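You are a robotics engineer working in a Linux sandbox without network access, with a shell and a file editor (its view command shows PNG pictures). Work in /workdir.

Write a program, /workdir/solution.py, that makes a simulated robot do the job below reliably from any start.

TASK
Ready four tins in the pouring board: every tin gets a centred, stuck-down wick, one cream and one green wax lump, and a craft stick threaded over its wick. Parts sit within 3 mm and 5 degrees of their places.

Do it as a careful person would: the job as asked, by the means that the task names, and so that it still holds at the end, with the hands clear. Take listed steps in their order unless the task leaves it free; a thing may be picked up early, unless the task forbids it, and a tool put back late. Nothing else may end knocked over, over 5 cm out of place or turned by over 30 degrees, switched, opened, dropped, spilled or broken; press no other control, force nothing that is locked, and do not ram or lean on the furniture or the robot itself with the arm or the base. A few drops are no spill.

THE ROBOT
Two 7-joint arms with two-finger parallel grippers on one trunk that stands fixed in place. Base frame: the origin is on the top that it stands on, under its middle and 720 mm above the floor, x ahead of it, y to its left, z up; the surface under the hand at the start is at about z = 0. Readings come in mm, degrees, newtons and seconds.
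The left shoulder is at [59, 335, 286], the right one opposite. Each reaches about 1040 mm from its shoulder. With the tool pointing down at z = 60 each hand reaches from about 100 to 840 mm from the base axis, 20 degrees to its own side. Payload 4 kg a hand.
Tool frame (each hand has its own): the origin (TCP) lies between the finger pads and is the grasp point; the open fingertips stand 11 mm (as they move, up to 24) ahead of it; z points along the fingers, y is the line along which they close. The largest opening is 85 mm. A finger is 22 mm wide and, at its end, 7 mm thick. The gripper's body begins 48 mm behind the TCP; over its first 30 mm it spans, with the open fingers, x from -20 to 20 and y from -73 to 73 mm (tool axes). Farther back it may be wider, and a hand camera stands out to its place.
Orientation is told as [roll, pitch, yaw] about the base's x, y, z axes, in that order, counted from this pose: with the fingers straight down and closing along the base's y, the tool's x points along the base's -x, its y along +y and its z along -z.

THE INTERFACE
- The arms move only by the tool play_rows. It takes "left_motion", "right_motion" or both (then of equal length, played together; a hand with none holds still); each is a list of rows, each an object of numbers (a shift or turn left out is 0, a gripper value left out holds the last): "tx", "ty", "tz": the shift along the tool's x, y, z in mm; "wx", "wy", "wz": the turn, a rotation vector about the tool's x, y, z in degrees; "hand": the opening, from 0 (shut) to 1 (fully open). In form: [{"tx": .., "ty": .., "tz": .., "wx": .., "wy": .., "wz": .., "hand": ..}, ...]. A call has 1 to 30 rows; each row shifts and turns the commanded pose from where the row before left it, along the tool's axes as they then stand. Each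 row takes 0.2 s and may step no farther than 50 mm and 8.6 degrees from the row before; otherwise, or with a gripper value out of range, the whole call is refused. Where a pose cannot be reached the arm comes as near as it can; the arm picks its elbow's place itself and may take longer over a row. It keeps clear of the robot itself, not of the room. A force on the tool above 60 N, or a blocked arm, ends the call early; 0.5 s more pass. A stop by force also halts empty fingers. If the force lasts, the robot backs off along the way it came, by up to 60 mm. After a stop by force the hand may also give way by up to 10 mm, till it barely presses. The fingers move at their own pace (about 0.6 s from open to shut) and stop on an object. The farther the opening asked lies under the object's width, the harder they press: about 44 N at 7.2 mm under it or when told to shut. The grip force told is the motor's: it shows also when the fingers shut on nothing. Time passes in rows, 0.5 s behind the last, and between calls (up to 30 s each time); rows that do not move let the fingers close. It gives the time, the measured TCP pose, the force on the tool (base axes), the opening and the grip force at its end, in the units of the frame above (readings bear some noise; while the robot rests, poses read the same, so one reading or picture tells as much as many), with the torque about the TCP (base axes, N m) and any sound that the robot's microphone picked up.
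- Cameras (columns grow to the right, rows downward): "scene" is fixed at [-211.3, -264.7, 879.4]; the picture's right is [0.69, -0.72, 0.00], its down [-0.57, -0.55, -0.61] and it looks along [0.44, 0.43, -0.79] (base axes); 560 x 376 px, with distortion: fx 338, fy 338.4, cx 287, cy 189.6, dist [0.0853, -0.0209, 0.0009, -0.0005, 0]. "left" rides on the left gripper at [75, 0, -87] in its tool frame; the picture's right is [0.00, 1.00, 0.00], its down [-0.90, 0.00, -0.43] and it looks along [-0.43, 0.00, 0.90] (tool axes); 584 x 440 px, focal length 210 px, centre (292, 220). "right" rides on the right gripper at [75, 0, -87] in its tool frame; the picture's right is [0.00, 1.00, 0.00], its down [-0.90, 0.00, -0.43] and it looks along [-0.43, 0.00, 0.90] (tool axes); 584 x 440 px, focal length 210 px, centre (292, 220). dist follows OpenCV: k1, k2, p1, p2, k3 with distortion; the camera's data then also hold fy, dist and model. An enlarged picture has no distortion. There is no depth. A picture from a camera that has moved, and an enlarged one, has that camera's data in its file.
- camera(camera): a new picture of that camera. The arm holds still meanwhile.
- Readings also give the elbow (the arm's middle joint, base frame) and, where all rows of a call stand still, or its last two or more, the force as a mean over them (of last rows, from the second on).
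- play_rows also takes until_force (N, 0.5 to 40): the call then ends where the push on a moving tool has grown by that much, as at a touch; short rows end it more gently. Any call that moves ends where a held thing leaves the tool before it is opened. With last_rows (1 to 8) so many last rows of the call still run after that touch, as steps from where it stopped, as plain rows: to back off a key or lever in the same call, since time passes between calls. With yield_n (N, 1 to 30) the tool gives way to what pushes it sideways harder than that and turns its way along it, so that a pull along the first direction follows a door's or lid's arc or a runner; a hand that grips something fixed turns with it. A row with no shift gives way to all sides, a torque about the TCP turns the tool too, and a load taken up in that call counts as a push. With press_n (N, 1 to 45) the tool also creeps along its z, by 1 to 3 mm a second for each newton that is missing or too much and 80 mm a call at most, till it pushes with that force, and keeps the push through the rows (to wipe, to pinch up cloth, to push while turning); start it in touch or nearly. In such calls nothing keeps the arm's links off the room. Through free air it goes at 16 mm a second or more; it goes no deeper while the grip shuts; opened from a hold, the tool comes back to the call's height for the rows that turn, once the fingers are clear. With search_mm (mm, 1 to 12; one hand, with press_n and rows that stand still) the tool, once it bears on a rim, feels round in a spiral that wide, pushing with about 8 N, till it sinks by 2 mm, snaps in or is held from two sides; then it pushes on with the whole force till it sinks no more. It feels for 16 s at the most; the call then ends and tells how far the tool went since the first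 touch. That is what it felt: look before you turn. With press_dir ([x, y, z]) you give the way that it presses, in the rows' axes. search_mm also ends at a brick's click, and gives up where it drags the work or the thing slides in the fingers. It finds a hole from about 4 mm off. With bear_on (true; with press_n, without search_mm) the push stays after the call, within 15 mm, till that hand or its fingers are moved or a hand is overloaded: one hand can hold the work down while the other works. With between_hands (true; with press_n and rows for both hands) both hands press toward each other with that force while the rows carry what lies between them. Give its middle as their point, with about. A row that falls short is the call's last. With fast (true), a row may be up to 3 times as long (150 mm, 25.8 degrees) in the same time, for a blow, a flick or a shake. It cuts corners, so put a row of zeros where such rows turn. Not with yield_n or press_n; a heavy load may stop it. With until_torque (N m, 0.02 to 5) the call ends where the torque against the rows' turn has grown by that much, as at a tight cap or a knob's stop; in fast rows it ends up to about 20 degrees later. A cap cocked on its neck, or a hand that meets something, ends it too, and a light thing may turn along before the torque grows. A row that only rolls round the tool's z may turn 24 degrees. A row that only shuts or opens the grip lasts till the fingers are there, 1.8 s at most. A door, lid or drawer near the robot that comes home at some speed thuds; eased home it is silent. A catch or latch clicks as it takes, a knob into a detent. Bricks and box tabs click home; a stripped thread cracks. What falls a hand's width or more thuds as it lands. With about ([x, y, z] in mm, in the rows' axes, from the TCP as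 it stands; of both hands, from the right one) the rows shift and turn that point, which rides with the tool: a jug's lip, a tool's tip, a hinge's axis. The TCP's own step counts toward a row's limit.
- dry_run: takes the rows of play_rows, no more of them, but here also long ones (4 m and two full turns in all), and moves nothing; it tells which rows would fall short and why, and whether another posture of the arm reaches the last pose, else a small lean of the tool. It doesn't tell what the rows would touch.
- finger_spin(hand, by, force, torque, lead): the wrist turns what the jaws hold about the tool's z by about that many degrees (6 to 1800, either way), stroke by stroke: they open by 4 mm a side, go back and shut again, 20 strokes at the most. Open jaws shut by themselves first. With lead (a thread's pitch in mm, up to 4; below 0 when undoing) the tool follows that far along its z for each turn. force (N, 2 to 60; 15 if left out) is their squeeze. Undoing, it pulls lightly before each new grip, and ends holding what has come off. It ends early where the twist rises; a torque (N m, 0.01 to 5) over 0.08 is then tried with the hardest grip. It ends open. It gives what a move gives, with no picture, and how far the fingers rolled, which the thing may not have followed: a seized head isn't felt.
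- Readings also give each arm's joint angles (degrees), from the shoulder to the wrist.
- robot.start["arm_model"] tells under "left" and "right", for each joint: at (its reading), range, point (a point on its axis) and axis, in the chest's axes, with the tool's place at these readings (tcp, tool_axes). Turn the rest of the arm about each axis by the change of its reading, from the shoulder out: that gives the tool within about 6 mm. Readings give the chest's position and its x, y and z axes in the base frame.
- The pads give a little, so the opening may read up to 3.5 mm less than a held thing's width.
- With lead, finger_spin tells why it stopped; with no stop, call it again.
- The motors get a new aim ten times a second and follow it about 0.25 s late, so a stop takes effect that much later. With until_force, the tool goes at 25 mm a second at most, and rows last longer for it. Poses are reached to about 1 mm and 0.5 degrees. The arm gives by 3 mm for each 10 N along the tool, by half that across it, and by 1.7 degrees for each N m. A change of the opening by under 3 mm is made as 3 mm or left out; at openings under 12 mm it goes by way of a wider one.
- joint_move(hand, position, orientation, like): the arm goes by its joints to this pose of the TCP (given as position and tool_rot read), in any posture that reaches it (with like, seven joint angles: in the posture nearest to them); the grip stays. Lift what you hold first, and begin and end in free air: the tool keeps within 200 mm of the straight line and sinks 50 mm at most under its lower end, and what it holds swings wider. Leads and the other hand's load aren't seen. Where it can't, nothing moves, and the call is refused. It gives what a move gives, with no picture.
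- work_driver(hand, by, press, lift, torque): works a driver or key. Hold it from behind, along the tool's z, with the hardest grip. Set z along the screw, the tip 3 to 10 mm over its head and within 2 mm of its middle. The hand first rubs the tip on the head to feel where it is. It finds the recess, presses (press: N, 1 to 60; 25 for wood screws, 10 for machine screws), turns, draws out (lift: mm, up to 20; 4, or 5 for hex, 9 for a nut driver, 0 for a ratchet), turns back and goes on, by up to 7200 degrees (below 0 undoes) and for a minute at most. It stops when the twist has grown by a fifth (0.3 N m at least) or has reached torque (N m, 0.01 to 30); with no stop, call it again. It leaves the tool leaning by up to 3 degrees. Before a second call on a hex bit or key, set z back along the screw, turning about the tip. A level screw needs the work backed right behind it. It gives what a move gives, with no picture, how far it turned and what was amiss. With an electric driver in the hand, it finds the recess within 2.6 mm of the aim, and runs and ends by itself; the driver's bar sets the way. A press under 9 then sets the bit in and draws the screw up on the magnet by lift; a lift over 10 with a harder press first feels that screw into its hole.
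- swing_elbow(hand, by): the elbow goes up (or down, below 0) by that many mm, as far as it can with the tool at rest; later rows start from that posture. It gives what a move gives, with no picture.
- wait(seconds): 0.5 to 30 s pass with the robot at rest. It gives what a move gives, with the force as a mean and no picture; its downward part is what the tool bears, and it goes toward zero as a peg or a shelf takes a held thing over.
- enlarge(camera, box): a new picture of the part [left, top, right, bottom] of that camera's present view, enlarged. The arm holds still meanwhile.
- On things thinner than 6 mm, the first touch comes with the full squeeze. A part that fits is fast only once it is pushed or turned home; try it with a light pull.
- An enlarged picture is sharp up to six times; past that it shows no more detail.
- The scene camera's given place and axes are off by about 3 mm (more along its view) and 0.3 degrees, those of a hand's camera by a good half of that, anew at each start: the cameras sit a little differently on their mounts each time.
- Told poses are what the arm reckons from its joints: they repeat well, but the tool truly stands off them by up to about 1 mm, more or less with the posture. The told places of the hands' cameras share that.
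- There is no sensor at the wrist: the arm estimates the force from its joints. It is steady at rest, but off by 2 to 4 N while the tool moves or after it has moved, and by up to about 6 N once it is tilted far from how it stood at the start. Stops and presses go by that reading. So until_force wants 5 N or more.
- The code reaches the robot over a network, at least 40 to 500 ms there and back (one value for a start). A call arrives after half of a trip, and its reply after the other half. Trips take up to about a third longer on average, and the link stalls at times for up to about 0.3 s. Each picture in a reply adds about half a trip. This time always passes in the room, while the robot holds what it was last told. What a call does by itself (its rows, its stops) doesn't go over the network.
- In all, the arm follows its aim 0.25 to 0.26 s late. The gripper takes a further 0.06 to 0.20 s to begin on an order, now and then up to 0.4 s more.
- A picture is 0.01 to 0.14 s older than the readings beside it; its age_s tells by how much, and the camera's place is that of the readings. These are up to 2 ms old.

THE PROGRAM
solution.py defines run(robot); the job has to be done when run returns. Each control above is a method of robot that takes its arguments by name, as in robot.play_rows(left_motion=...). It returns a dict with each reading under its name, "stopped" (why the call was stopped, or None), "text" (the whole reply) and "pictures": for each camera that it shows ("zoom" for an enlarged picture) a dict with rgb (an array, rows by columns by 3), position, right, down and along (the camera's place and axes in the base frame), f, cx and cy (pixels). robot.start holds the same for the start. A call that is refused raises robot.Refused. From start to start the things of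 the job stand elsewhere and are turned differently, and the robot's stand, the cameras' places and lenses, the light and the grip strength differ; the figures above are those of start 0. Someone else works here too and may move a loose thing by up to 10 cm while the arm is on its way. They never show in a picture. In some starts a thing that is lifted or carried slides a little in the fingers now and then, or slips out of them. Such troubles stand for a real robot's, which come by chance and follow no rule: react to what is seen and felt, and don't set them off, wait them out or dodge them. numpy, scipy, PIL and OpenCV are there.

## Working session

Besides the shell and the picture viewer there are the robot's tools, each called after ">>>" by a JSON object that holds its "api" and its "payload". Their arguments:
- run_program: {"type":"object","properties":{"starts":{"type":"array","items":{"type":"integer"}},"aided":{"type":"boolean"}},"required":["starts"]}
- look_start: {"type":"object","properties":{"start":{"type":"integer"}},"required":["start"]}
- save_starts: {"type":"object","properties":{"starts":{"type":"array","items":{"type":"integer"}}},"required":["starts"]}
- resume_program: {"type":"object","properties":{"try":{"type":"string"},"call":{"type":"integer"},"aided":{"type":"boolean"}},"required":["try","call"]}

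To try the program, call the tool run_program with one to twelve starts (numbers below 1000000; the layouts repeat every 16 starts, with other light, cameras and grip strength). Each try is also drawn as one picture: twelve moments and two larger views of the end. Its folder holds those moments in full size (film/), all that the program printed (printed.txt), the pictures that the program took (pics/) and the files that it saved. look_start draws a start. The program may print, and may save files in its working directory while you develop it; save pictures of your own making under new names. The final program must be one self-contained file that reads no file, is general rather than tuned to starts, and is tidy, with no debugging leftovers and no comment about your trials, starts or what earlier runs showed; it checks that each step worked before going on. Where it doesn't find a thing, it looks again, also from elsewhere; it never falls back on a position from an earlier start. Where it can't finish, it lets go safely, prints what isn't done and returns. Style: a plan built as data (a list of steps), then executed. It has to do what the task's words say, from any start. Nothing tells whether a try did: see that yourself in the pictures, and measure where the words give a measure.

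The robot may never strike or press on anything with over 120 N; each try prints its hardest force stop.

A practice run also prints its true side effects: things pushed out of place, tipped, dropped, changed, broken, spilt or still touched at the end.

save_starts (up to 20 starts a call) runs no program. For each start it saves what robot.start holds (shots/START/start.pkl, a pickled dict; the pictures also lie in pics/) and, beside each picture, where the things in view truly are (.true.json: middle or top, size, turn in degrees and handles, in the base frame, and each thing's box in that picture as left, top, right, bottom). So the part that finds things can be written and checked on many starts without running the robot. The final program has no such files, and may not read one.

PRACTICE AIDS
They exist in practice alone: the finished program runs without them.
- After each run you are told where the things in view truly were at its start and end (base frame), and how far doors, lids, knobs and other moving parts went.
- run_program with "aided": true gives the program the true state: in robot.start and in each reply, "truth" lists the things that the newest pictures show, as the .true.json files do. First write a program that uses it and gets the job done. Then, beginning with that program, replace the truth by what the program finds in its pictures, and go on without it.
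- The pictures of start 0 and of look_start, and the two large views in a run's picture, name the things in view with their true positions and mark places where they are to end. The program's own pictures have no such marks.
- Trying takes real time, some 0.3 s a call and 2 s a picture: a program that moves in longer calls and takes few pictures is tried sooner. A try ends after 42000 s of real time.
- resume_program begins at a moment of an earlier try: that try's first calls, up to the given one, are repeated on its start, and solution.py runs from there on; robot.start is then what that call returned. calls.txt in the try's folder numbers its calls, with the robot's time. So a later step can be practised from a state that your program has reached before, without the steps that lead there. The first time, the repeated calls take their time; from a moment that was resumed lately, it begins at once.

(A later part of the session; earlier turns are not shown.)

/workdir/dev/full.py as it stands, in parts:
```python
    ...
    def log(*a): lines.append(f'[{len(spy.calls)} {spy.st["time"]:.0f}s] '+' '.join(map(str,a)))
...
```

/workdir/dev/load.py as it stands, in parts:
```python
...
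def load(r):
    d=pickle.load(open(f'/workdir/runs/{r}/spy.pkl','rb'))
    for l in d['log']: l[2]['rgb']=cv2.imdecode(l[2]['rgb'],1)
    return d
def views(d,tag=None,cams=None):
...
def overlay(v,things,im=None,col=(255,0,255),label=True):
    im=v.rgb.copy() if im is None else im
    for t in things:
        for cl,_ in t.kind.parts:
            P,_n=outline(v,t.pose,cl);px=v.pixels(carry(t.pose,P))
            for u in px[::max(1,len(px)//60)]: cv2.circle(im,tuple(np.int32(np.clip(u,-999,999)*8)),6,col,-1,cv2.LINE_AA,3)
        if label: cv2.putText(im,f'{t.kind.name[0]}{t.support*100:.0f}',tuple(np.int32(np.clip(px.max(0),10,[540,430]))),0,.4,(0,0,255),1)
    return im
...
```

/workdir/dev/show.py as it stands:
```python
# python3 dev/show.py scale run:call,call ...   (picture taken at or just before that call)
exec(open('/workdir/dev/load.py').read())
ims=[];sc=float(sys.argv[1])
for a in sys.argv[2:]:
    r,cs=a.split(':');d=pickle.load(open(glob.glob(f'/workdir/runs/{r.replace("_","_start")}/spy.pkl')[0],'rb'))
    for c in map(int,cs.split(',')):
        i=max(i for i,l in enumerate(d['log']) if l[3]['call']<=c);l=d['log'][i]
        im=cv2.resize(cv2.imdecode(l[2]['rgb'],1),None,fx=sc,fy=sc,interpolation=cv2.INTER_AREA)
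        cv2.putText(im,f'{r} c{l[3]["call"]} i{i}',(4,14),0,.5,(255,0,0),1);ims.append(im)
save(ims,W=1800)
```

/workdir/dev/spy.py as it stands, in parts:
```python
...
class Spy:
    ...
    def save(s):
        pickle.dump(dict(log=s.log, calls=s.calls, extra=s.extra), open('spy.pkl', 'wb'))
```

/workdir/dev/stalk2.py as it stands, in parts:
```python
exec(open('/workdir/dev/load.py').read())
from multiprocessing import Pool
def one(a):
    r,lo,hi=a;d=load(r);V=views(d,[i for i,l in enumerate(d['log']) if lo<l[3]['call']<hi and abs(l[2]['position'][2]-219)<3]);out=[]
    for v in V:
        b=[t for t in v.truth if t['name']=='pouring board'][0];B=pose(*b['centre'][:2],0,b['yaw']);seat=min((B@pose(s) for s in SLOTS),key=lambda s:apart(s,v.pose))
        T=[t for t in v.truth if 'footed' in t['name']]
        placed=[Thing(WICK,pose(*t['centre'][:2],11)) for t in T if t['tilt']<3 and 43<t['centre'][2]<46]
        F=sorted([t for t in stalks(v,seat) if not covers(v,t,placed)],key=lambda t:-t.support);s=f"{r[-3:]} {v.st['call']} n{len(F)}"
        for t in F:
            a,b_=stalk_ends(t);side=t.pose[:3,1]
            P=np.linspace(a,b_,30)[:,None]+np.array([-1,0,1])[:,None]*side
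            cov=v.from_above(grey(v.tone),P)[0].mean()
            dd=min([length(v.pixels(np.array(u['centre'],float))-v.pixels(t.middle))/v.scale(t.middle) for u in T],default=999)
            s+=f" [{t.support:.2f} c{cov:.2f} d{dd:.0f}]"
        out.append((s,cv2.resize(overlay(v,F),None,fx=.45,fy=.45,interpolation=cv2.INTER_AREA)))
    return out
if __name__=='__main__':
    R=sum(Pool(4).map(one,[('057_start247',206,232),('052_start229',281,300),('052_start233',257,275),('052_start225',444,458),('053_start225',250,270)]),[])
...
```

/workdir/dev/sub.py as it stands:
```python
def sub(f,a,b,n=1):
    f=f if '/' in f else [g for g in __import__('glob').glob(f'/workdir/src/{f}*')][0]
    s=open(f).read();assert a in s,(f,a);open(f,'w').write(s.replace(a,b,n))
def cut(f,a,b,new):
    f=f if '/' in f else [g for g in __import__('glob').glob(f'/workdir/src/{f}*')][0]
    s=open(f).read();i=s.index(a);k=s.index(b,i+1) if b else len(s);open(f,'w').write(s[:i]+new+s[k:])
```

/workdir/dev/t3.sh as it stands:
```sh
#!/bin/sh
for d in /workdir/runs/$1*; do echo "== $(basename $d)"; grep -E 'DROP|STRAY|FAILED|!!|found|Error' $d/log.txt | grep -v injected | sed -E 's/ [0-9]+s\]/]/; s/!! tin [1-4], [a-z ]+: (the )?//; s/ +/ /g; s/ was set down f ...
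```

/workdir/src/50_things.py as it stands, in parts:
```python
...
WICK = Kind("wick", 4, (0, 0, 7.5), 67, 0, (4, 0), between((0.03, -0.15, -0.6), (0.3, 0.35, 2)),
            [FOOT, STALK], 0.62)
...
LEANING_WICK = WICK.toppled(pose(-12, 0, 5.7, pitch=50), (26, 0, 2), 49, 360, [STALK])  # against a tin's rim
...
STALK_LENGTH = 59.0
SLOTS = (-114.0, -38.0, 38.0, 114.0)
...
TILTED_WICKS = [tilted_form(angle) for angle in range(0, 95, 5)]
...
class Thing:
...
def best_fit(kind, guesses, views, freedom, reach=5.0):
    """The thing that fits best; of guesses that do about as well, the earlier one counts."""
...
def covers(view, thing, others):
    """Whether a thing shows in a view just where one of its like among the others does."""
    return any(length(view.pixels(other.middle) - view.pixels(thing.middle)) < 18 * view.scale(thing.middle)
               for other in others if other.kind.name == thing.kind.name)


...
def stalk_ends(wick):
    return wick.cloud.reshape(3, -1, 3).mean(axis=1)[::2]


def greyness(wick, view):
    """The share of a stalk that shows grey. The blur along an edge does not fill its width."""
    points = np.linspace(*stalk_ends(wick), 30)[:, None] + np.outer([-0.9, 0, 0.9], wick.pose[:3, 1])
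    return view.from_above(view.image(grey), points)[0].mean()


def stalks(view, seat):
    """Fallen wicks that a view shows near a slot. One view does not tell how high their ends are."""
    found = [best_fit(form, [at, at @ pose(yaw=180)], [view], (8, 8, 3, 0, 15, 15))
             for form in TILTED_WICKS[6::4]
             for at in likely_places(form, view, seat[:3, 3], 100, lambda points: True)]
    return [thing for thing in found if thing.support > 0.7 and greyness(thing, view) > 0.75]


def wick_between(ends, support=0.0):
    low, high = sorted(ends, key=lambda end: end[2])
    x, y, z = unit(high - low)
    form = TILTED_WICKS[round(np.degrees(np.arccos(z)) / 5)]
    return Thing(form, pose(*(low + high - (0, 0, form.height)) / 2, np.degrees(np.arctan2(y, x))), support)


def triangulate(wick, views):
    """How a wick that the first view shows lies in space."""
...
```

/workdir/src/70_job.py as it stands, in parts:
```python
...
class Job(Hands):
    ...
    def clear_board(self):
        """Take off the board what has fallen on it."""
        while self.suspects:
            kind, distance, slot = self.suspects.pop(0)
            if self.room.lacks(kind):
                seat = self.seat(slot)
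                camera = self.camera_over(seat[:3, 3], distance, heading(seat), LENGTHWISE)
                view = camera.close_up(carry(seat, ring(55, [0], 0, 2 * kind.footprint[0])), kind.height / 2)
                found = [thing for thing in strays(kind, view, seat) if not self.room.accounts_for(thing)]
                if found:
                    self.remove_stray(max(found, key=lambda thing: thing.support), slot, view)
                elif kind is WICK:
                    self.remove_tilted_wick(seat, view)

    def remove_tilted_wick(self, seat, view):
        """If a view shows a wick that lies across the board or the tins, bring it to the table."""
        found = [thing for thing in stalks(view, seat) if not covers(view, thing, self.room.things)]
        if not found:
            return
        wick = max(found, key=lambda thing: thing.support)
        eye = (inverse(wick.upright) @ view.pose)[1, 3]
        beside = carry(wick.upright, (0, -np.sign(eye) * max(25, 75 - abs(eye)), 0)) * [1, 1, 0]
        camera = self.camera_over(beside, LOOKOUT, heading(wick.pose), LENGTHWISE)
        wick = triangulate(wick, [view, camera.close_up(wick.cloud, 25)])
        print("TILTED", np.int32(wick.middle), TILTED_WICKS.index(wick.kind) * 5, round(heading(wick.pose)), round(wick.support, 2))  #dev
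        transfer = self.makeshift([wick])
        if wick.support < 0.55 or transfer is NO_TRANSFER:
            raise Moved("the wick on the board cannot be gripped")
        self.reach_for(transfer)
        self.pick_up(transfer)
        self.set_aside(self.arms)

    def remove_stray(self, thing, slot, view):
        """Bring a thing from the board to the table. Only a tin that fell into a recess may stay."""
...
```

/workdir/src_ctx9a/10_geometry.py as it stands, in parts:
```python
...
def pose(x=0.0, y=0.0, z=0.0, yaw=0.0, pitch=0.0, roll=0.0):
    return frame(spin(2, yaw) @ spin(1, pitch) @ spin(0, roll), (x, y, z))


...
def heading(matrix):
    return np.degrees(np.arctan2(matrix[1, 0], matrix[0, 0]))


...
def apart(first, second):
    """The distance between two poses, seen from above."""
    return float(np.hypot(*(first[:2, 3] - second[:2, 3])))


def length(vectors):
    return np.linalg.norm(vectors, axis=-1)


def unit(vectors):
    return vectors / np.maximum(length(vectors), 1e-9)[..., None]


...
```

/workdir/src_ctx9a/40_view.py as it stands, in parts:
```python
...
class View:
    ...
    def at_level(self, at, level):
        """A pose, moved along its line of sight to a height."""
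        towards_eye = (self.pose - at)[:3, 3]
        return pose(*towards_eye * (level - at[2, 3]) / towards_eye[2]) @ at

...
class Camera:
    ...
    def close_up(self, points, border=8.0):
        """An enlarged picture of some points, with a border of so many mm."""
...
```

>>> {"api": "run_program", "payload": {"starts": [225,229,233,237,226,227,228,247], "aided": true}}

```text
start 225: the program ran to its end; ended at 953 s after 505 calls; force stops 0; side effects: none; picture: runs/058_start225/film.png
truly, at the start (base frame, mm): pouring board middle [393.0, 220.0, 9.0], turned -30.0 degrees; small gold tin middle [798.0, 402.0, 20.0], turned -14.0 degrees; sticky-footed wick middle [205.0, 207.0, 37.0], turned -72.0 degrees; soy wax lump middle [424.0, 455.0, 9.0], turned -88.0 degrees; green wax lump middle [600.0, 423.0, 9.0], turned -163.0 degrees; drilled craft stick middle [324.0, 69.0, 15.0], turned -129.0 degrees; small gold tin middle [612.0, 534.0, 20.0], turned -9.0 degrees; sticky-footed wick middle [162.0, 193.0, 37.0], turned -72.0 degrees; soy wax lump middle [587.0, 687.0, 9.0], turned -123.0 degrees; green wax lump middle [713.0, 527.0, 15.0], turned 174.0 degrees; drilled craft stick middle [294.0, 32.0, 15.0], turned -129.0 degrees; small gold tin middle [616.0, 307.0, 20.0], turned -87.0 degrees; sticky-footed wick middle [118.0, 179.0, 37.0], turned -72.0 degrees; soy wax lump middle [493.0, 536.0, 9.0], turned -170.0 degrees; green wax lump middle [767.0, 513.0, 15.0], turned -26.0 degrees; drilled craft stick middle [263.0, -5.0, 15.0], turned -129.0 degrees
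truly, at the end (base frame, mm): pouring board middle [393.0, 220.0, 9.0], turned -30.0 degrees; small gold tin middle [294.0, 277.0, 28.0], turned -150.0 degrees; sticky-footed wick middle [360.0, 240.0, 45.0], turned 132.0 degrees; soy wax lump middle [424.0, 455.0, 9.0], turned -88.0 degrees; green wax lump middle [600.0, 423.0, 9.0], turned -163.0 degrees; drilled craft stick middle [324.0, 69.0, 15.0], turned -129.0 degrees; small gold tin middle [360.0, 239.0, 28.0], turned -99.0 degrees; soy wax lump middle [587.0, 687.0, 9.0], turned -123.0 degrees; green wax lump middle [713.0, 527.0, 15.0], turned 174.0 degrees; drilled craft stick middle [294.0, 32.0, 15.0], turned -129.0 degrees; small gold tin middle [426.0, 201.0, 28.0], turned -132.0 degrees; sticky-footed wick middle [293.0, 277.0, 44.0], turned -143.0 degrees; soy wax lump middle [493.0, 536.0, 9.0], turned -170.0 degrees; green wax lump middle [767.0, 513.0, 15.0], turned -26.0 degrees; drilled craft stick middle [263.0, -5.0, 15.0], turned -129.0 degrees; small gold tin middle [492.0, 163.0, 28.0], turned -93.0 degrees

start 229: the program ran to its end; ended at 1335 s after 766 calls; force stops 0; side effects: none; picture: runs/058_start229/film.png
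truly, at the start (base frame, mm): pouring board middle [456.0, 387.0, 9.0], turned 31.0 degrees; small gold tin middle [471.0, 594.0, 20.0], turned -48.0 degrees; sticky-footed wick middle [235.0, 251.0, 37.0], turned -17.0 degrees; soy wax lump middle [798.0, 645.0, 15.0], turned -51.0 degrees; green wax lump middle [803.0, 564.0, 15.0], turned -123.0 degrees; drilled craft stick middle [439.0, 107.0, 15.0], turned -138.0 degrees; small gold tin middle [627.0, 533.0, 20.0], turned -112.0 degrees; sticky-footed wick middle [221.0, 208.0, 37.0], turned -17.0 degrees; soy wax lump middle [691.0, 321.0, 9.0], turned -59.0 degrees; green wax lump middle [575.0, 598.0, 9.0], turned -115.0 degrees; drilled craft stick middle [403.0, 75.0, 15.0], turned -138.0 degrees; small gold tin middle [748.0, 525.0, 20.0], turned -33.0 degrees; sticky-footed wick middle [208.0, 164.0, 37.0], turned -17.0 degrees; soy wax lump middle [941.0, 661.0, 9.0], turned 117.0 degrees; green wax lump middle [681.0, 444.0, 9.0], turned 75.0 degrees; drilled craft stick middle [367.0, 43.0, 15.0], turned -138.0 degrees
truly, at the end (base frame, mm): pouring board middle [456.0, 387.0, 9.0], turned 31.0 degrees; small gold tin middle [489.0, 407.0, 28.0], turned -76.0 degrees; sticky-footed wick middle [555.0, 446.0, 44.0], turned -77.0 degrees; soy wax lump middle [798.0, 645.0, 15.0], turned -51.0 degrees; green wax lump middle [803.0, 564.0, 15.0], turned -123.0 degrees; drilled craft stick middle [439.0, 107.0, 15.0], turned -138.0 degrees; small gold tin middle [554.0, 446.0, 28.0], turned -126.0 degrees; sticky-footed wick middle [490.0, 407.0, 44.0], turned 58.0 degrees; soy wax lump middle [691.0, 321.0, 9.0], turned -59.0 degrees; green wax lump middle [575.0, 598.0, 9.0], turned -115.0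 degrees; drilled craft stick middle [403.0, 75.0, 15.0], turned -138.0 degrees; small gold tin middle [424.0, 368.0, 28.0], turned -93.0 degrees; sticky-footed wick middle [419.0, 371.0, 31.0], turned 15.0 degrees; soy wax lump middle [941.0, 661.0, 9.0], turned 117.0 degrees; green wax lump middle [681.0, 444.0, 9.0], turned 75.0 degrees; drilled craft stick middle [367.0, 43.0, 15.0], turned -138.0 degrees

start 233: the program ran to its end; ended at 863 s after 522 calls; force stops 0; side effects: none; picture: runs/058_start233/film.png
truly, at the start (base frame, mm): pouring board middle [310.0, 293.0, 9.0], turned -90.0 degrees; small gold tin middle [413.0, 652.0, 20.0], turned 142.0 degrees; sticky-footed wick middle [203.0, 112.0, 37.0], turned 5.0 degrees; soy wax lump middle [446.0, 558.0, 9.0], turned -26.0 degrees; green wax lump middle [517.0, 452.0, 9.0], turned 2.0 degrees; drilled craft stick middle [471.0, 68.0, 15.0], turned -123.0 degrees; small gold tin middle [371.0, 549.0, 20.0], turned -100.0 degrees; sticky-footed wick middle [207.0, 66.0, 37.0], turned 5.0 degrees; soy wax lump middle [273.0, 855.0, 9.0], turned 6.0 degrees; green wax lump middle [220.0, 433.0, 9.0], turned 83.0 degrees; drilled craft stick middle [446.0, 27.0, 15.0], turned -123.0 degrees; small gold tin middle [118.0, 435.0, 20.0], turned 139.0 degrees; sticky-footed wick middle [210.0, 20.0, 37.0], turned 5.0 degrees; soy wax lump middle [413.0, 724.0, 9.0], turned -136.0 degrees; green wax lump middle [289.0, 614.0, 8.0], turned 172.0 degrees; drilled craft stick middle [420.0, -13.0, 15.0], turned -123.0 degrees
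truly, at the end (base frame, mm): pouring board middle [309.0, 291.0, 9.0], turned -90.0 degrees; small gold tin middle [309.0, 253.0, 28.0], turned 142.0 degrees; sticky-footed wick middle [304.0, 408.0, 45.0], turned 26.0 degrees; soy wax lump middle [446.0, 558.0, 9.0], turned -26.0 degrees; green wax lump middle [517.0, 452.0, 9.0], turned 2.0 degrees; drilled craft stick middle [471.0, 68.0, 15.0], turned -123.0 degrees; small gold tin middle [309.0, 329.0, 28.0], turned -145.0 degrees; sticky-footed wick middle [324.0, 408.0, 38.0], turned -6.0 degrees; soy wax lump middle [273.0, 855.0, 9.0], turned 6.0 degrees; green wax lump middle [220.0, 433.0, 9.0], turned 83.0 degrees; drilled craft stick middle [446.0, 27.0, 15.0], turned -123.0 degrees; small gold tin middle [309.0, 177.0, 28.0], turned 154.0 degrees; sticky-footed wick middle [309.0, 329.0, 44.0], turned 35.0 degrees; drilled craft stick middle [420.0, -13.0, 15.0], turned -123.0 degrees; small gold tin middle [309.0, 405.0, 28.0], turned -106.0 degrees; sticky-footed wick middle [310.0, 253.0, 44.0], turned -33.0 degrees

start 237: the program ran to its end; ended at 939 s after 536 calls; force stops 0; side effects: none; picture: runs/058_start237/film.png
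truly, at the start (base frame, mm): pouring board middle [427.0, 279.0, 9.0], turned -18.0 degrees; small gold tin middle [66.0, 669.0, 20.0], turned -115.0 degrees; sticky-footed wick middle [244.0, 102.0, 37.0], turned -20.0 degrees; soy wax lump middle [99.0, 494.0, 9.0], turned 105.0 degrees; green wax lump middle [454.0, 854.0, 9.0], turned 22.0 degrees; drilled craft stick middle [367.0, 49.0, 15.0], turned -72.0 degrees; small gold tin middle [175.0, 326.0, 20.0], turned -52.0 degrees; sticky-footed wick middle [228.0, 59.0, 37.0], turned -20.0 degrees; soy wax lump middle [321.0, 713.0, 15.0], turned -128.0 degrees; green wax lump middle [322.0, 579.0, 9.0], turned 88.0 degrees; drilled craft stick middle [381.0, 3.0, 15.0], turned -72.0 degrees; small gold tin middle [439.0, 506.0, 20.0], turned -20.0 degrees; sticky-footed wick middle [212.0, 16.0, 37.0], turned -20.0 degrees; soy wax lump middle [351.0, 438.0, 9.0], turned -13.0 degrees; green wax lump middle [353.0, 475.0, 9.0], turned -51.0 degrees; drilled craft stick middle [396.0, -43.0, 15.0], turned -72.0 degrees
truly, at the end (base frame, mm): pouring board middle [427.0, 278.0, 9.0], turned -18.0 degrees; small gold tin middle [463.0, 267.0, 28.0], turned -178.0 degrees; sticky-footed wick middle [318.0, 313.0, 44.0], turned -84.0 degrees; green wax lump middle [454.0, 854.0, 9.0], turned 22.0 degrees; drilled craft stick middle [367.0, 49.0, 15.0], turned -72.0 degrees; small gold tin middle [536.0, 243.0, 28.0], turned -100.0 degrees; sticky-footed wick middle [334.0, 307.0, 45.0], turned 49.0 degrees; soy wax lump middle [321.0, 713.0, 15.0], turned -128.0 degrees; green wax lump middle [322.0, 579.0, 9.0], turned 88.0 degrees; drilled craft stick middle [381.0, 3.0, 15.0], turned -72.0 degrees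; small gold tin middle [318.0, 314.0, 28.0], turned -8.0 degrees; sticky-footed wick middle [390.0, 290.0, 45.0], turned 84.0 degrees; soy wax lump middle [351.0, 438.0, 9.0], turned -13.0 degrees; green wax lump middle [353.0, 475.0, 9.0], turned -51.0 degrees; drilled craft stick middle [396.0, -43.0, 15.0], turned -72.0 degrees; small gold tin middle [391.0, 290.0, 28.0], turned -133.0 degrees

start 226: the program ran to its end; ended at 1045 s after 510 calls; force stops 0; side effects: none; picture: runs/058_start226/film.png
truly, at the start (base frame, mm): pouring board middle [271.0, 374.0, 9.0], turned 48.0 degrees; small gold tin middle [433.0, 253.0, 20.0], turned -30.0 degrees; sticky-footed wick middle [260.0, 180.0, 37.0], turned -51.0 degrees; soy wax lump middle [684.0, 699.0, 9.0], turned 23.0 degrees; green wax lump middle [354.0, 330.0, 9.0], turned -104.0 degrees; drilled craft stick middle [390.0, 50.0, 15.0], turned -136.0 degrees; small gold tin middle [584.0, 748.0, 20.0], turned -122.0 degrees; sticky-footed wick middle [224.0, 151.0, 37.0], turned -51.0 degrees; soy wax lump middle [606.0, 453.0, 9.0], turned 139.0 degrees; green wax lump middle [584.0, 581.0, 9.0], turned -132.0 degrees; drilled craft stick middle [355.0, 17.0, 15.0], turned -136.0 degrees; small gold tin middle [412.0, 141.0, 20.0], turned -169.0 degrees; sticky-footed wick middle [188.0, 122.0, 37.0], turned -51.0 degrees; soy wax lump middle [516.0, 461.0, 9.0], turned 77.0 degrees; green wax lump middle [702.0, 358.0, 9.0], turned 99.0 degrees; drilled craft stick middle [321.0, -16.0, 15.0], turned -136.0 degrees
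truly, at the end (base frame, mm): pouring board middle [271.0, 374.0, 9.0], turned 48.0 degrees; small gold tin middle [195.0, 289.0, 28.0], turned -10.0 degrees; sticky-footed wick middle [262.0, 452.0, 12.0], turned -107.0 degrees; soy wax lump middle [684.0, 699.0, 9.0], turned 23.0 degrees; green wax lump middle [354.0, 330.0, 9.0], turned -104.0 degrees; drilled craft stick middle [390.0, 50.0, 15.0], turned -136.0 degrees; small gold tin middle [246.0, 347.0, 28.0], turned 136.0 degrees; sticky-footed wick middle [348.0, 459.0, 44.0], turned 25.0 degrees; soy wax lump middle [606.0, 453.0, 9.0], turned 139.0 degrees; green wax lump middle [584.0, 581.0, 9.0], turned -132.0 degrees; drilled craft stick middle [355.0, 17.0, 15.0], turned -136.0 degrees; small gold tin middle [348.0, 459.0, 28.0], turned -106.0 degrees; sticky-footed wick middle [331.0, 469.0, 44.0], turned -15.0 degrees; soy wax lump middle [516.0, 461.0, 9.0], turned 77.0 degrees; green wax lump middle [702.0, 358.0, 9.0], turned 99.0 degrees; drilled craft stick middle [321.0, -16.0, 15.0], turned -136.0 degrees

start 227: the program ran to its end; ended at 834 s after 455 calls; force stops 0; side effects: none; picture: runs/058_start227/film.png
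truly, at the start (base frame, mm): pouring board middle [254.0, 109.0, 9.0], turned 174.0 degrees; small gold tin middle [30.0, 541.0, 20.0], turned -79.0 degrees; sticky-footed wick middle [139.0, 0.0, 37.0], turned 14.0 degrees; soy wax lump middle [466.0, 509.0, 9.0], turned 116.0 degrees; green wax lump middle [434.0, 345.0, 9.0], turned -66.0 degrees; drilled craft stick middle [372.0, -20.0, 15.0], turned -115.0 degrees; small gold tin middle [371.0, 277.0, 20.0], turned -82.0 degrees; sticky-footed wick middle [151.0, -45.0, 37.0], turned 14.0 degrees; green wax lump middle [286.0, 296.0, 9.0], turned -4.0 degrees; drilled craft stick middle [352.0, -63.0, 15.0], turned -115.0 degrees; small gold tin middle [376.0, 419.0, 20.0], turned -18.0 degrees; sticky-footed wick middle [162.0, -89.0, 37.0], turned 14.0 degrees; soy wax lump middle [474.0, 277.0, 9.0], turned -70.0 degrees; drilled craft stick middle [332.0, -107.0, 15.0], turned -115.0 degrees; small gold tin middle [400.0, 712.0, 20.0], turned -26.0 degrees; sticky-footed wick middle [173.0, -134.0, 37.0], turned 14.0 degrees
truly, at the end (base frame, mm): pouring board middle [253.0, 110.0, 9.0], turned 174.0 degrees; small gold tin middle [366.0, 97.0, 28.0], turned -100.0 degrees; sticky-footed wick middle [291.0, 105.0, 45.0], turned 177.0 degrees; soy wax lump middle [466.0, 509.0, 9.0], turned 116.0 degrees; green wax lump middle [434.0, 345.0, 9.0], turned -66.0 degrees; drilled craft stick middle [372.0, -20.0, 15.0], turned -115.0 degrees; small gold tin middle [140.0, 122.0, 28.0], turned -89.0 degrees; sticky-footed wick middle [140.0, 123.0, 44.0], turned -163.0 degrees; green wax lump middle [286.0, 296.0, 9.0], turned -4.0 degrees; drilled craft stick middle [352.0, -63.0, 15.0], turned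 -115.0 degrees; small gold tin middle [216.0, 114.0, 28.0], turned -130.0 degrees; sticky-footed wick middle [216.0, 114.0, 45.0], turned 4.0 degrees; soy wax lump middle [474.0, 277.0, 9.0], turned -70.0 degrees; drilled craft stick middle [332.0, -107.0, 15.0], turned -115.0 degrees; small gold tin middle [291.0, 106.0, 28.0], turned -17.0 degrees; sticky-footed wick middle [366.0, 97.0, 45.0], turned -21.0 degrees

start 228: the program ran to its end; ended at 835 s after 491 calls; force stops 0; side effects: none; picture: runs/058_start228/film.png
truly, at the start (base frame, mm): pouring board middle [268.0, 118.0, 9.0], turned 30.0 degrees; small gold tin middle [127.0, 478.0, 20.0], turned 42.0 degrees; sticky-footed wick middle [240.0, -114.0, 37.0], turned 5.0 degrees; soy wax lump middle [501.0, 192.0, 9.0], turned 107.0 degrees; green wax lump middle [303.0, 642.0, 9.0], turned -104.0 degrees; drilled craft stick middle [469.0, -144.0, 15.0], turned -119.0 degrees; small gold tin middle [461.0, 376.0, 20.0], turned 91.0 degrees; sticky-footed wick middle [244.0, -159.0, 37.0], turned 5.0 degrees; soy wax lump middle [154.0, 672.0, 9.0], turned -15.0 degrees; green wax lump middle [458.0, 446.0, 9.0], turned -68.0 degrees; drilled craft stick middle [445.0, -186.0, 15.0], turned -119.0 degrees; small gold tin middle [271.0, 369.0, 20.0], turned 113.0 degrees; sticky-footed wick middle [247.0, -205.0, 37.0], turned 5.0 degrees; soy wax lump middle [376.0, 551.0, 15.0], turned -92.0 degrees; green wax lump middle [450.0, 311.0, 9.0], turned 58.0 degrees; drilled craft stick middle [422.0, -228.0, 15.0], turned -119.0 degrees
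truly, at the end (base frame, mm): pouring board middle [268.0, 118.0, 9.0], turned 30.0 degrees; small gold tin middle [235.0, 100.0, 28.0], turned 33.0 degrees; soy wax lump middle [501.0, 192.0, 9.0], turned 107.0 degrees; drilled craft stick middle [469.0, -144.0, 15.0], turned -119.0 degrees; small gold tin middle [367.0, 174.0, 28.0], turned 16.0 degrees; green wax lump middle [458.0, 446.0, 9.0], turned -68.0 degrees; drilled craft stick middle [445.0, -186.0, 15.0], turned -119.0 degrees; small gold tin middle [301.0, 137.0, 28.0], turned 98.0 degrees; soy wax lump middle [376.0, 551.0, 15.0], turned -92.0 degrees; green wax lump middle [450.0, 311.0, 9.0], turned 58.0 degrees; drilled craft stick middle [422.0, -228.0, 15.0], turned -119.0 degrees; small gold tin middle [168.0, 62.0, 28.0], turned 176.0 degrees; sticky-footed wick middle [235.0, 99.0, 45.0], turned -41.0 degrees; soy wax lump middle [339.0, 405.0, 9.0], turned 168.0 degrees; green wax lump middle [174.0, 330.0, 9.0], turned 45.0 degrees; drilled craft stick middle [399.0, -270.0, 15.0], turned -119.0 degrees

start 247: the program ran to its end; ended at 768 s after 489 calls; force stops 0; side effects: none; picture: runs/058_start247/film.png
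truly, at the start (base frame, mm): pouring board middle [514.0, 52.0, 9.0], turned -37.0 degrees; small gold tin middle [400.0, 418.0, 20.0], turned 170.0 degrees; sticky-footed wick middle [204.0, 274.0, 37.0], turned -59.0 degrees; soy wax lump middle [464.0, 347.0, 9.0], turned 37.0 degrees; green wax lump middle [699.0, 423.0, 9.0], turned -132.0 degrees; drilled craft stick middle [280.0, 136.0, 15.0], turned -140.0 degrees; small gold tin middle [657.0, 239.0, 20.0], turned -72.0 degrees; sticky-footed wick middle [164.0, 250.0, 37.0], turned -59.0 degrees; soy wax lump middle [687.0, 488.0, 9.0], turned 38.0 degrees; green wax lump middle [643.0, 433.0, 9.0], turned -175.0 degrees; drilled craft stick middle [243.0, 105.0, 15.0], turned -140.0 degrees; small gold tin middle [535.0, 363.0, 20.0], turned -139.0 degrees; soy wax lump middle [510.0, 479.0, 9.0], turned -49.0 degrees; green wax lump middle [529.0, 172.0, 9.0], turned -151.0 degrees; drilled craft stick middle [206.0, 74.0, 15.0], turned -140.0 degrees; small gold tin middle [585.0, 464.0, 20.0], turned 133.0 degrees
truly, at the end (base frame, mm): pouring board middle [514.0, 53.0, 9.0], turned -37.0 degrees; small gold tin middle [483.0, 76.0, 28.0], turned 73.0 degrees; sticky-footed wick middle [604.0, -16.0, 45.0], turned -149.0 degrees; soy wax lump middle [464.0, 347.0, 9.0], turned 37.0 degrees; green wax lump middle [699.0, 423.0, 9.0], turned -132.0 degrees; drilled craft stick middle [280.0, 136.0, 15.0], turned -140.0 degrees; small gold tin middle [604.0, -16.0, 28.0], turned -94.0 degrees; sticky-footed wick middle [424.0, 123.0, 44.0], turned 16.0 degrees; soy wax lump middle [687.0, 488.0, 9.0], turned 38.0 degrees; green wax lump middle [643.0, 433.0, 9.0], turned -175.0 degrees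; drilled craft stick middle [243.0, 105.0, 15.0], turned -140.0 degrees; small gold tin middle [544.0, 30.0, 28.0], turned 138.0 degrees; sticky-footed wick middle [544.0, 31.0, 45.0], turned 55.0 degrees; soy wax lump middle [510.0, 479.0, 9.0], turned -49.0 degrees; green wax lump middle [529.0, 172.0, 9.0], turned -151.0 degrees; drilled craft stick middle [206.0, 74.0, 15.0], turned -140.0 degrees
```

```bash
cd /workdir; sed -i "s/'DROP|STRAY|/'DROP|STRAY|TILTED|/" dev/t3.sh && dev/t3.sh 058 1700
```

```text
== 058_start225
[38] found [199] DROP wick 0 0.51 [([-34,80,4],95)] [203] TILTED [484 76 4] 85 167 0.98 [256] DROP wick 1 0.21 [([88,6,38],49)] [262] TILTED [351 239 34] 50 166 0.76 [262] wick on the board cannot be gripped [264] STRAY wick 2 [ 0 1 11 0 0 14] 0.87 [282] wick NW [309] wick NL [327] wick relay [332] wick NW [340] wick NL [359] wick relay [377] DROP wick 2 0.18 [([52,-29,51],0),([101,109,6],99)] [383] STRAY wick 3 [ -24 -30 16 0 0 -150] 0.77 [424] wick NL [447] wick relay [465] DROP wick 3 0.47 [([37,-36,51],0)] [469] STRAY wick 3 [ 36 -36 18 0 0 -150] 0.93 

== 058_start226
[38] found [57] tin NL [158] found [217] DROP wick 0 0.81 [([63,-60,12],111)] [224] TILTED [261 451 11] 70 4 0.38 [224] wick on the board cannot be gripped [232] TILTED [262 451 11] 70 3 0.39 [232] wick on the board cannot be gripped [240] TILTED [260 451 10] 70 3 0.44 [240] wick on the board cannot be gripped [282] DROP wick 1 -0.12 [([-13,-59,12],111),([-71,-19,45],0)] [284] STRAY wick 0 [ 4 -17 15 0 0 131] 0.71 [288] fingers met something beside the wick [293] TILTED [261 451 10] 70 3 0.38 [293] wick on the board cannot be gripped [295] STRAY wick 0 [ 4 -17 16 0 0 131] 0.77 [299] fingers met something beside the wick [304] TILTED [261 450 11] 65 2 0.35 [304] wick on the board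 cannot be gripped [306] STRAY wick 0 [ 4 -17 16 0 0 131] 0.74 [310] fingers met something beside the wick [315] TILTED [261 451 11] 70 3 0.36 [315] wick on the board cannot be gripped [358] found [365] wick NL [370] wick NL [382] fingers missed the wick [390] wick NL [398] wick NL [411] fingers missed the wick [424] fingers missed the wick [436] fingers missed the wick [444] wick NL [449] something stands too near the wick [456] wick NL [464] wick NL [476] fingers missed the wick [488] fingers missed the wick [501] fingers missed the wick [509] wick NL [509] FAILED tin 3,wick 

== 058_start227
[40] found [204] DROP wick 0 0.85 [([16,6,40],45)] [206] STRAY wick 0 [ 1 3 13 0 0 6] 0.73 [277] DROP wick 1 1.04 [([0,0,45],0)] [282] STRAY wick 1 [ 1 0 19 0 0 6] 0.75 [337] DROP wick 2 0.97 [([16,-1,39],47)] [343] STRAY wick 2 [ 1 2 15 0 0 -16] 0.96 [397] DROP wick 3 0.52 [([-87,10,39],49)] [401] TILTED [272 120 45] 50 158 0.56 [433] wick relay 

== 058_start228
[40] found [124] tin NL [163] tin NW [167] found [220] DROP wick 0 1.06 [([1,-1,45],0)] [222] STRAY wick 0 [ 1 0 17 0 0 150] 0.75 [270] it slipped out of the fingers [313] DROP wick 2 -0.31 [([-86,-5,37],52)] [325] TILTED [313 151 45] 55 40 0.49 [325] wick on the board cannot be gripped [491] found [491] no wick was found [491] FAILED tin 4,wick 

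== 058_start229
[35] found [88] tin NL [94] tin NW [212] DROP wick 0 0.47 [] [264] DROP wick 1 0.34 [([-16,-60,34],0)] [309] found [327] DROP wick 2 0.71 [([-18,-32,51],0)] [331] TILTED [422 404 53] 0 -86 0.91 [384] DROP wick 3 0.7 [([-73,-5,31],127)] [425] found [429] wick NW [576] found [576] no wick can be reached [637] found [644] wick NL [652] wick NL [657] wick NW [694] found [698] wick NW [713] found [721] wick NL [727] wick NL [731] wick NL [738] wick NL [743] wick NL [750] wick NL [763] fingers missed the wick [763] FAILED tin 4,wick 

== 058_start233
[43] found [203] DROP wick 0 0.97 [([13,-11,44],0)] [205] STRAY wick 0 [ 13 -11 19 0 0 89] 0.86 [258] DROP wick 1 -0.46 [([-80,16,38],50)] [260] STRAY wick 0 [ 6 6 12 0 0 139] 0.91 [264] fingers met something beside the wick [273] STRAY wick 0 [ 9 7 12 0 0 140] 0.88 [277] fingers met something beside the wick [286] STRAY wick 0 [ 9 7 13 0 0 140] 0.88 [290] fingers met something beside the wick [339] DROP wick 2 -0.19 [([-155,-4,45],0),([-155,16,38],49),([-38,66,34],0)] [345] TILTED [373 290 38] 0 163 0.91 [522] found [522] no wick was found [522] FAILED tin 4,wick 

== 058_start237
[44] found [208] DROP wick 0 0.02 [([19,69,34],0)] [212] TILTED [357 372 36] 0 -8 0.97 [265] DROP wick 1 0.19 [([-59,-1,45],7)] [324] DROP wick 2 -0.32 [([-135,-1,45],7)] [330] TILTED [405 240 23] 40 107 0.91 [361] wick NW [380] wick relay [534] found [534] no wick was found [534] FAILED tin 4,wick 

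== 058_start247
[38] found [199] DROP wick 0 -0.25 [([-2,-59,34],2)] [203] TILTED [640 34 31] 0 48 0.56 [254] DROP wick 1 -0.32 [([-6,136,4],95)] [260] TILTED [466 -80 5] 85 132 0.97 [314] DROP wick 2 0.64 [([-27,99,4],95)] [318] TILTED [441 -15 5] 85 42 0.94 [335] wick NL [339] wick NL [360] wick relay [400] wick relay [420] wick relay [433] it slipped out of the fingers [437] found [450] it slipped out of the fingers [467] found 
```

```bash
cd /workdir && python3 dev/show.py 0.6 058_226:222,224 058_228:323,325 058_229:386,388,390 058_225:262 058_247:203 058_233:341 2>&1 | tail -3
```

```text
(no output)
```

View /workdir/pics/m.png

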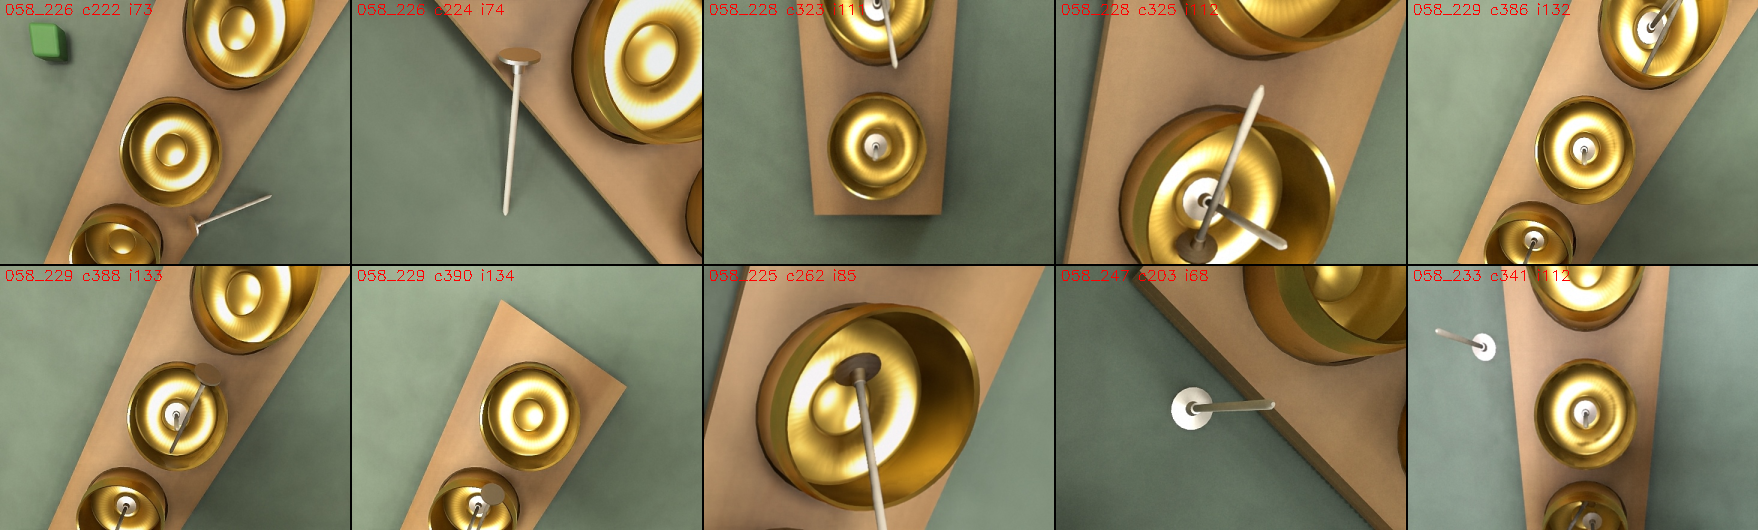

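```bash
cd /workdir && cat > dev/stalk3.py <<'E'
exec(open('/workdir/dev/load.py').read())
from multiprocessing import Pool
import re
def one(r):
    d=load(r);out=[]
    for c in [int(m) for m in re.findall(r'\[(\d+) \d+s\]\s+TILTED',open(f'/workdir/runs/{r}/log.txt').read())][:3]:
        i=[i for i,l in enumerate(d['log']) if l[3]['call']<=c][-1];v,w=views(d,[i-1,i])
        b=[t for t in v.truth if t['name']=='pouring board'][0];B=pose(*b['centre'][:2],0,b['yaw']);seat=min((B@pose(s) for s in SLOTS),key=lambda s:apart(s,v.pose))
        T=[t for t in v.truth+w.truth if 'footed' in t['name']]
        placed=[Thing(WICK,pose(*t['centre'][:2],11)) for t in T if t['tilt']<3 and 43<t['centre'][2]<46]
        F=sorted([t for t in stalks(v,seat) if not covers(v,t,placed)],key=lambda t:-t.support);s=f"{r[-3:]} {v.st['call']} n{len(F)}"
        if F:
            t=triangulate(F[0],[v,w])
            u=min(T,key=lambda u:length(u['centre']-t.middle),default=None)
            s+=f" {F[0].support:.2f}->{t.support:.2f} g{greyness(t,v):.2f} {greyness(t,w):.2f} {np.round(t.middle-u['centre'],1)} {TILTED_WICKS.index(t.kind)*5} true {u['tilt']}"
            out.append((s,cv2.resize(overlay(w,[t]),None,fx=.45,fy=.45,interpolation=cv2.INTER_AREA)))
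    return out
if __name__=='__main__':
    R=sum(Pool(4).map(one,[os.path.basename(p) for p in sorted(glob.glob(f'/workdir/runs/{sys.argv[1]}_*'))]),[])
    print('\n'.join(s for s,_ in R));save([im for _,im in R],W=1860)
E
python3 dev/stalk3.py 058 | cut -c1-150
```

```text
225 201 n2 0.88->0.97 g0.96 1.00 [ 3.5 -0.6  0.2] 85 true 95
225 260 n1 0.86->0.77 g0.36 0.91 [ 6.  -0.9 -4. ] 50 true 49
226 222 n4 0.93->0.37 g0.83 0.54 [ 3.1 -0.5  0.2] 70 true 111
226 230 n4 0.92->0.37 g0.80 0.55 [-0.  -0.7 -0.5] 70 true 111
226 238 n4 0.95->0.38 g0.81 0.58 [ 2.6 -0.3 -0.2] 70 true 111
228 323 n1 0.91->0.48 g0.53 0.56 [6.9 5.6 8.1] 55 true 52
233 343 n2 0.85->0.90 g1.00 1.00 [-0.6 -0.4  4.4] 0 true 0
237 328 n1 0.94->0.87 g1.00 1.00 [ 15.8 -49.9 -21.3] 40 true 0
247 201 n1 0.72->0.62 g0.89 0.79 [-0.1  2.1 -5. ] 0 true 0
247 258 n2 0.83->0.90 g0.86 0.99 [-2.7  3.9  2.3] 85 true 95
247 316 n4 0.94->0.95 g1.00 1.00 [-0.2  1.9  1.1] 85 true 95
```

View /workdir/pics/m.png

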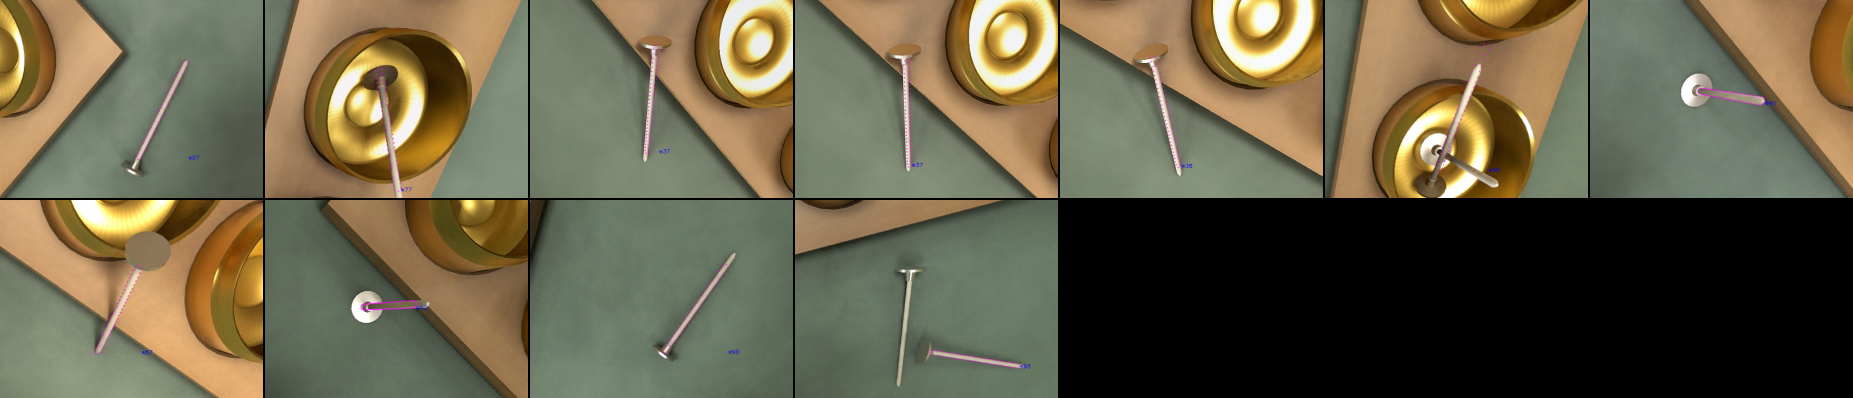

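```bash
cd /workdir && python3 - <<'E'
exec(open('dev/sub.py').read())
s=open('src/50_things.py').read()
i=s.index('def wick_between(')
s=s[:i]+'''def wick_between(ends):
    low, high = sorted(ends, key=lambda end: end[2])
    x, y, z = unit(high - low)
    form = TILTED_WICKS[round(np.degrees(np.arccos(z)) / 5)]
    return Thing(form, pose(*(low + high - (0, 0, form.height)) / 2, np.degrees(np.arctan2(y, x))))


def triangulate(wick, views):
    """How a wick that the first view shows lies in space, and how well all views bear that out."""
    def agreement(thing):
        return thing.support * np.sqrt(np.prod([greyness(thing, view) for view in views]))

    rays = [[views[0].at_level(pose(*end), level)[:3, 3] for level in range(2, 80, 12)]
            for end in stalk_ends(wick)]
    pairs = sorted(itertools.product(*rays), key=lambda ends: abs(length(ends[1] - ends[0]) - STALK_LENGTH))
    line = max((best_fit(guess.kind, [guess.pose], views, (6, 6, 6, 0, 15, 15))
                for guess in map(wick_between, pairs[:30])), key=agreement)
    low, high = stalk_ends(line)
    best = max((replace(line, pose=pose(*shift * unit(high - low)) @ line.pose)
                for shift in sorted(range(-16, 17), key=abs)), key=agreement)
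    return wick_between(stalk_ends(best)), agreement(best)
'''
open('src/50_things.py','w').write(s)
sub('70','''        wick = triangulate(wick, [view, camera.close_up(wick.cloud, 25)])''','''        wick, agreement = triangulate(wick, [view, camera.close_up(wick.cloud, 40)])''')
sub('70','round(heading(wick.pose)), round(wick.support, 2))','round(heading(wick.pose)), round(agreement, 2))')
sub('70','if wick.support < 0.55 or','if agreement < 0.35 or')
sub('70','''                if found:
                    self.remove_stray(max(found, key=lambda thing: thing.support), slot, view)
                elif kind is WICK:''','''                if self.placed(WICK, slot):  # the fingers have no room beside it
                    found = [thing for thing in found if thing.kind is not LEANING_WICK]
                if found:
                    self.remove_stray(max(found, key=lambda thing: thing.support), slot, view)
                elif kind is WICK:''')
E
python3 dev/stalk3.py 058 | cut -c1-150; dev/lg.sh 058_start226 282 289 | cut -c1-200; python3 dev/show.py 0.6 058_226:284 058_237:267,269,271,273,275 2>&1 | tail -3
```

```text
[282] DROP wick 1 -0.12 [([-13, -59, 12], 111), ([-71, -19, 45], 0)]
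[282] !! injected
[284] STRAY wick 0 [ 4 -17 15 0 0 131] 0.71
[288] !! the fingers met something beside the wickmultiprocessing.pool.RemoteTraceback: 
"""
Traceback (most recent call last):
  File "/workdir/dev/stalk3.py", line 14, in one
    u=min(T,key=lambda u:length(u['centre']-t.middle),default=None)
  File "/workdir/dev/stalk3.py", line 14, in <lambda>
    u=min(T,key=lambda u:length(u['centre']-t.middle),default=None)
                                            ^^^^^^^^
AttributeError: 'tuple' object has no attribute 'middle'
"""

The above exception was the direct cause of the following exception:

Traceback (most recent call last):
  File "/workdir/dev/stalk3.py", line 19, in <module>
    R=sum(Pool(4).map(one,[os.path.basename(p) for p in sorted(glob.glob(f'/workdir/runs/{sys.argv[1]}_*'))]),[])
          ~~~~~~~~~~~^^^^^^^^^^^^^^^^^^^^^^^^^^^^^^^^^^^^^^^^^^^^^^^^^^^^^^^^^^^^^^^^^^^^^^^^^^^^^^^^^^^^^^^^
AttributeError: 'tuple' object has no attribute 'middle'
```

View /workdir/pics/m.png

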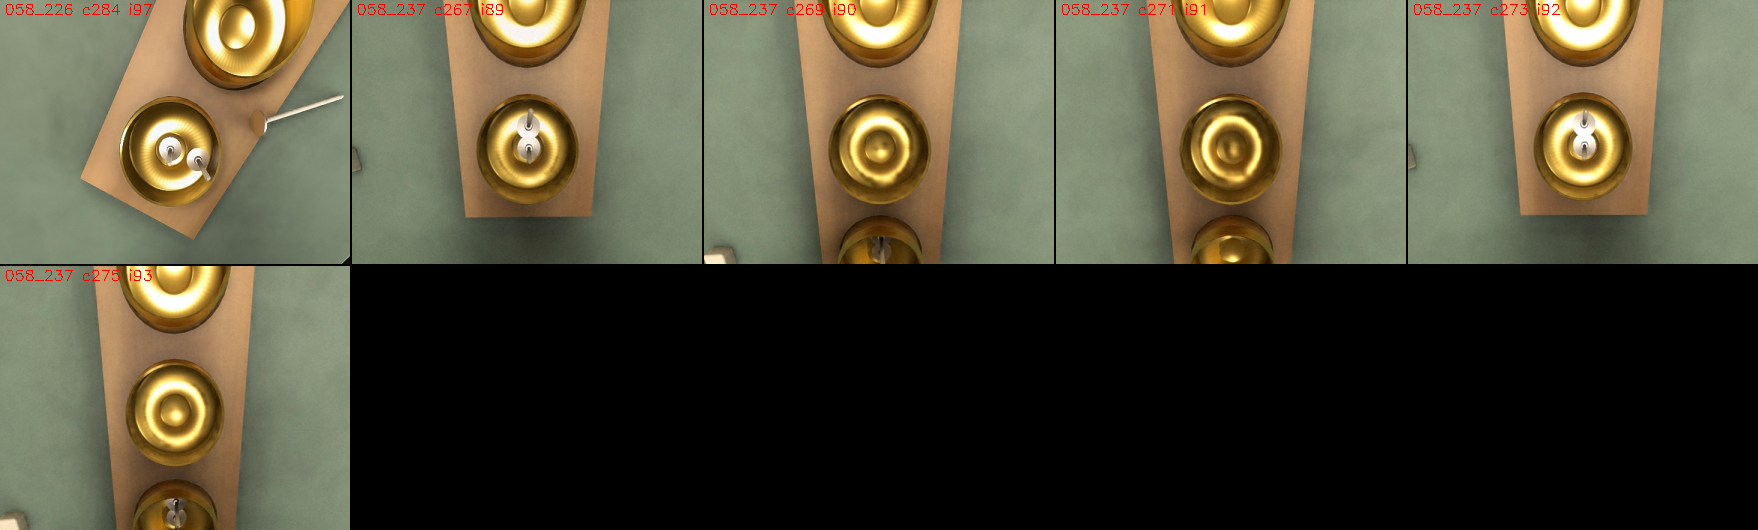

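```bash
cd /workdir && sed -i 's/t=triangulate(F\[0\],\[v,w\])/t,ag=triangulate(F[0],[v,w]);t.support=ag/' dev/stalk3.py dev/stalk.py && python3 dev/stalk3.py 058 2>&1 | tail -14 | cut -c1-150; python3 dev/stalk.py 2>&1 | grep -v n0 | tail | cut -c1-150
```

```text
225 201 n2 0.88->0.95 g1.00 0.99 [0.4 0.1 0.5] 85 true 95
225 260 n1 0.86->0.50 g0.39 0.92 [ 5.3 -0.7 -3.4] 50 true 49
226 222 n4 0.93->0.47 g0.85 0.56 [-2.5 -0.8 -2. ] 70 true 111
226 230 n4 0.92->0.44 g0.80 0.55 [-1.9 -0.8 -1.3] 70 true 111
226 238 n4 0.95->0.48 g0.84 0.61 [-2.  -0.6 -2. ] 70 true 111
228 323 n1 0.91->0.49 g0.52 0.63 [2.  1.5 3.3] 55 true 52
233 343 n2 0.85->0.89 g1.00 1.00 [-0.6 -0.4  4.4] 0 true 0
237 328 n1 0.94->0.87 g1.00 1.00 [ 15.6 -49.3 -20.5] 40 true 0
247 201 n1 0.72->0.68 g0.92 0.78 [0.1 2.1 3. ] 0 true 0
247 258 n2 0.83->0.85 g0.89 0.96 [-4.1  5.4  2.5] 85 true 95
247 316 n4 0.94->0.95 g1.00 1.00 [-0.2  1.9  1.1] 85 true 95
247 211 n5 0.94->0.00 [434 167  26] 80 vis0.0 true ([437.0, 167.0, 18.0], 100)
229 285 n1 0.77->0.87 [467 439  32] 30 vis1.0 true ([468.0, 440.0, 33.0], 28)
233 259 n4 0.83->0.74 [284 356  36] 60 vis1.0 true ([286.0, 358.0, 35.0], 121)
233 261 n5 0.83->0.75 [284 357  36] 60 vis0.9 true ([286.0, 358.0, 35.0], 121)
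225 449 n4 0.94->0.14 [315 328  21] 85 vis0.3 true ([359.0, 240.0, 44.0], 0)
225 252 n3 0.93->0.81 [446 200  39] 40 vis1.0 true ([442.0, 202.0, 40.0], 46)
225 254 n2 0.88->0.82 [447 199  41] 30 vis1.0 true ([442.0, 202.0, 40.0], 46)
```

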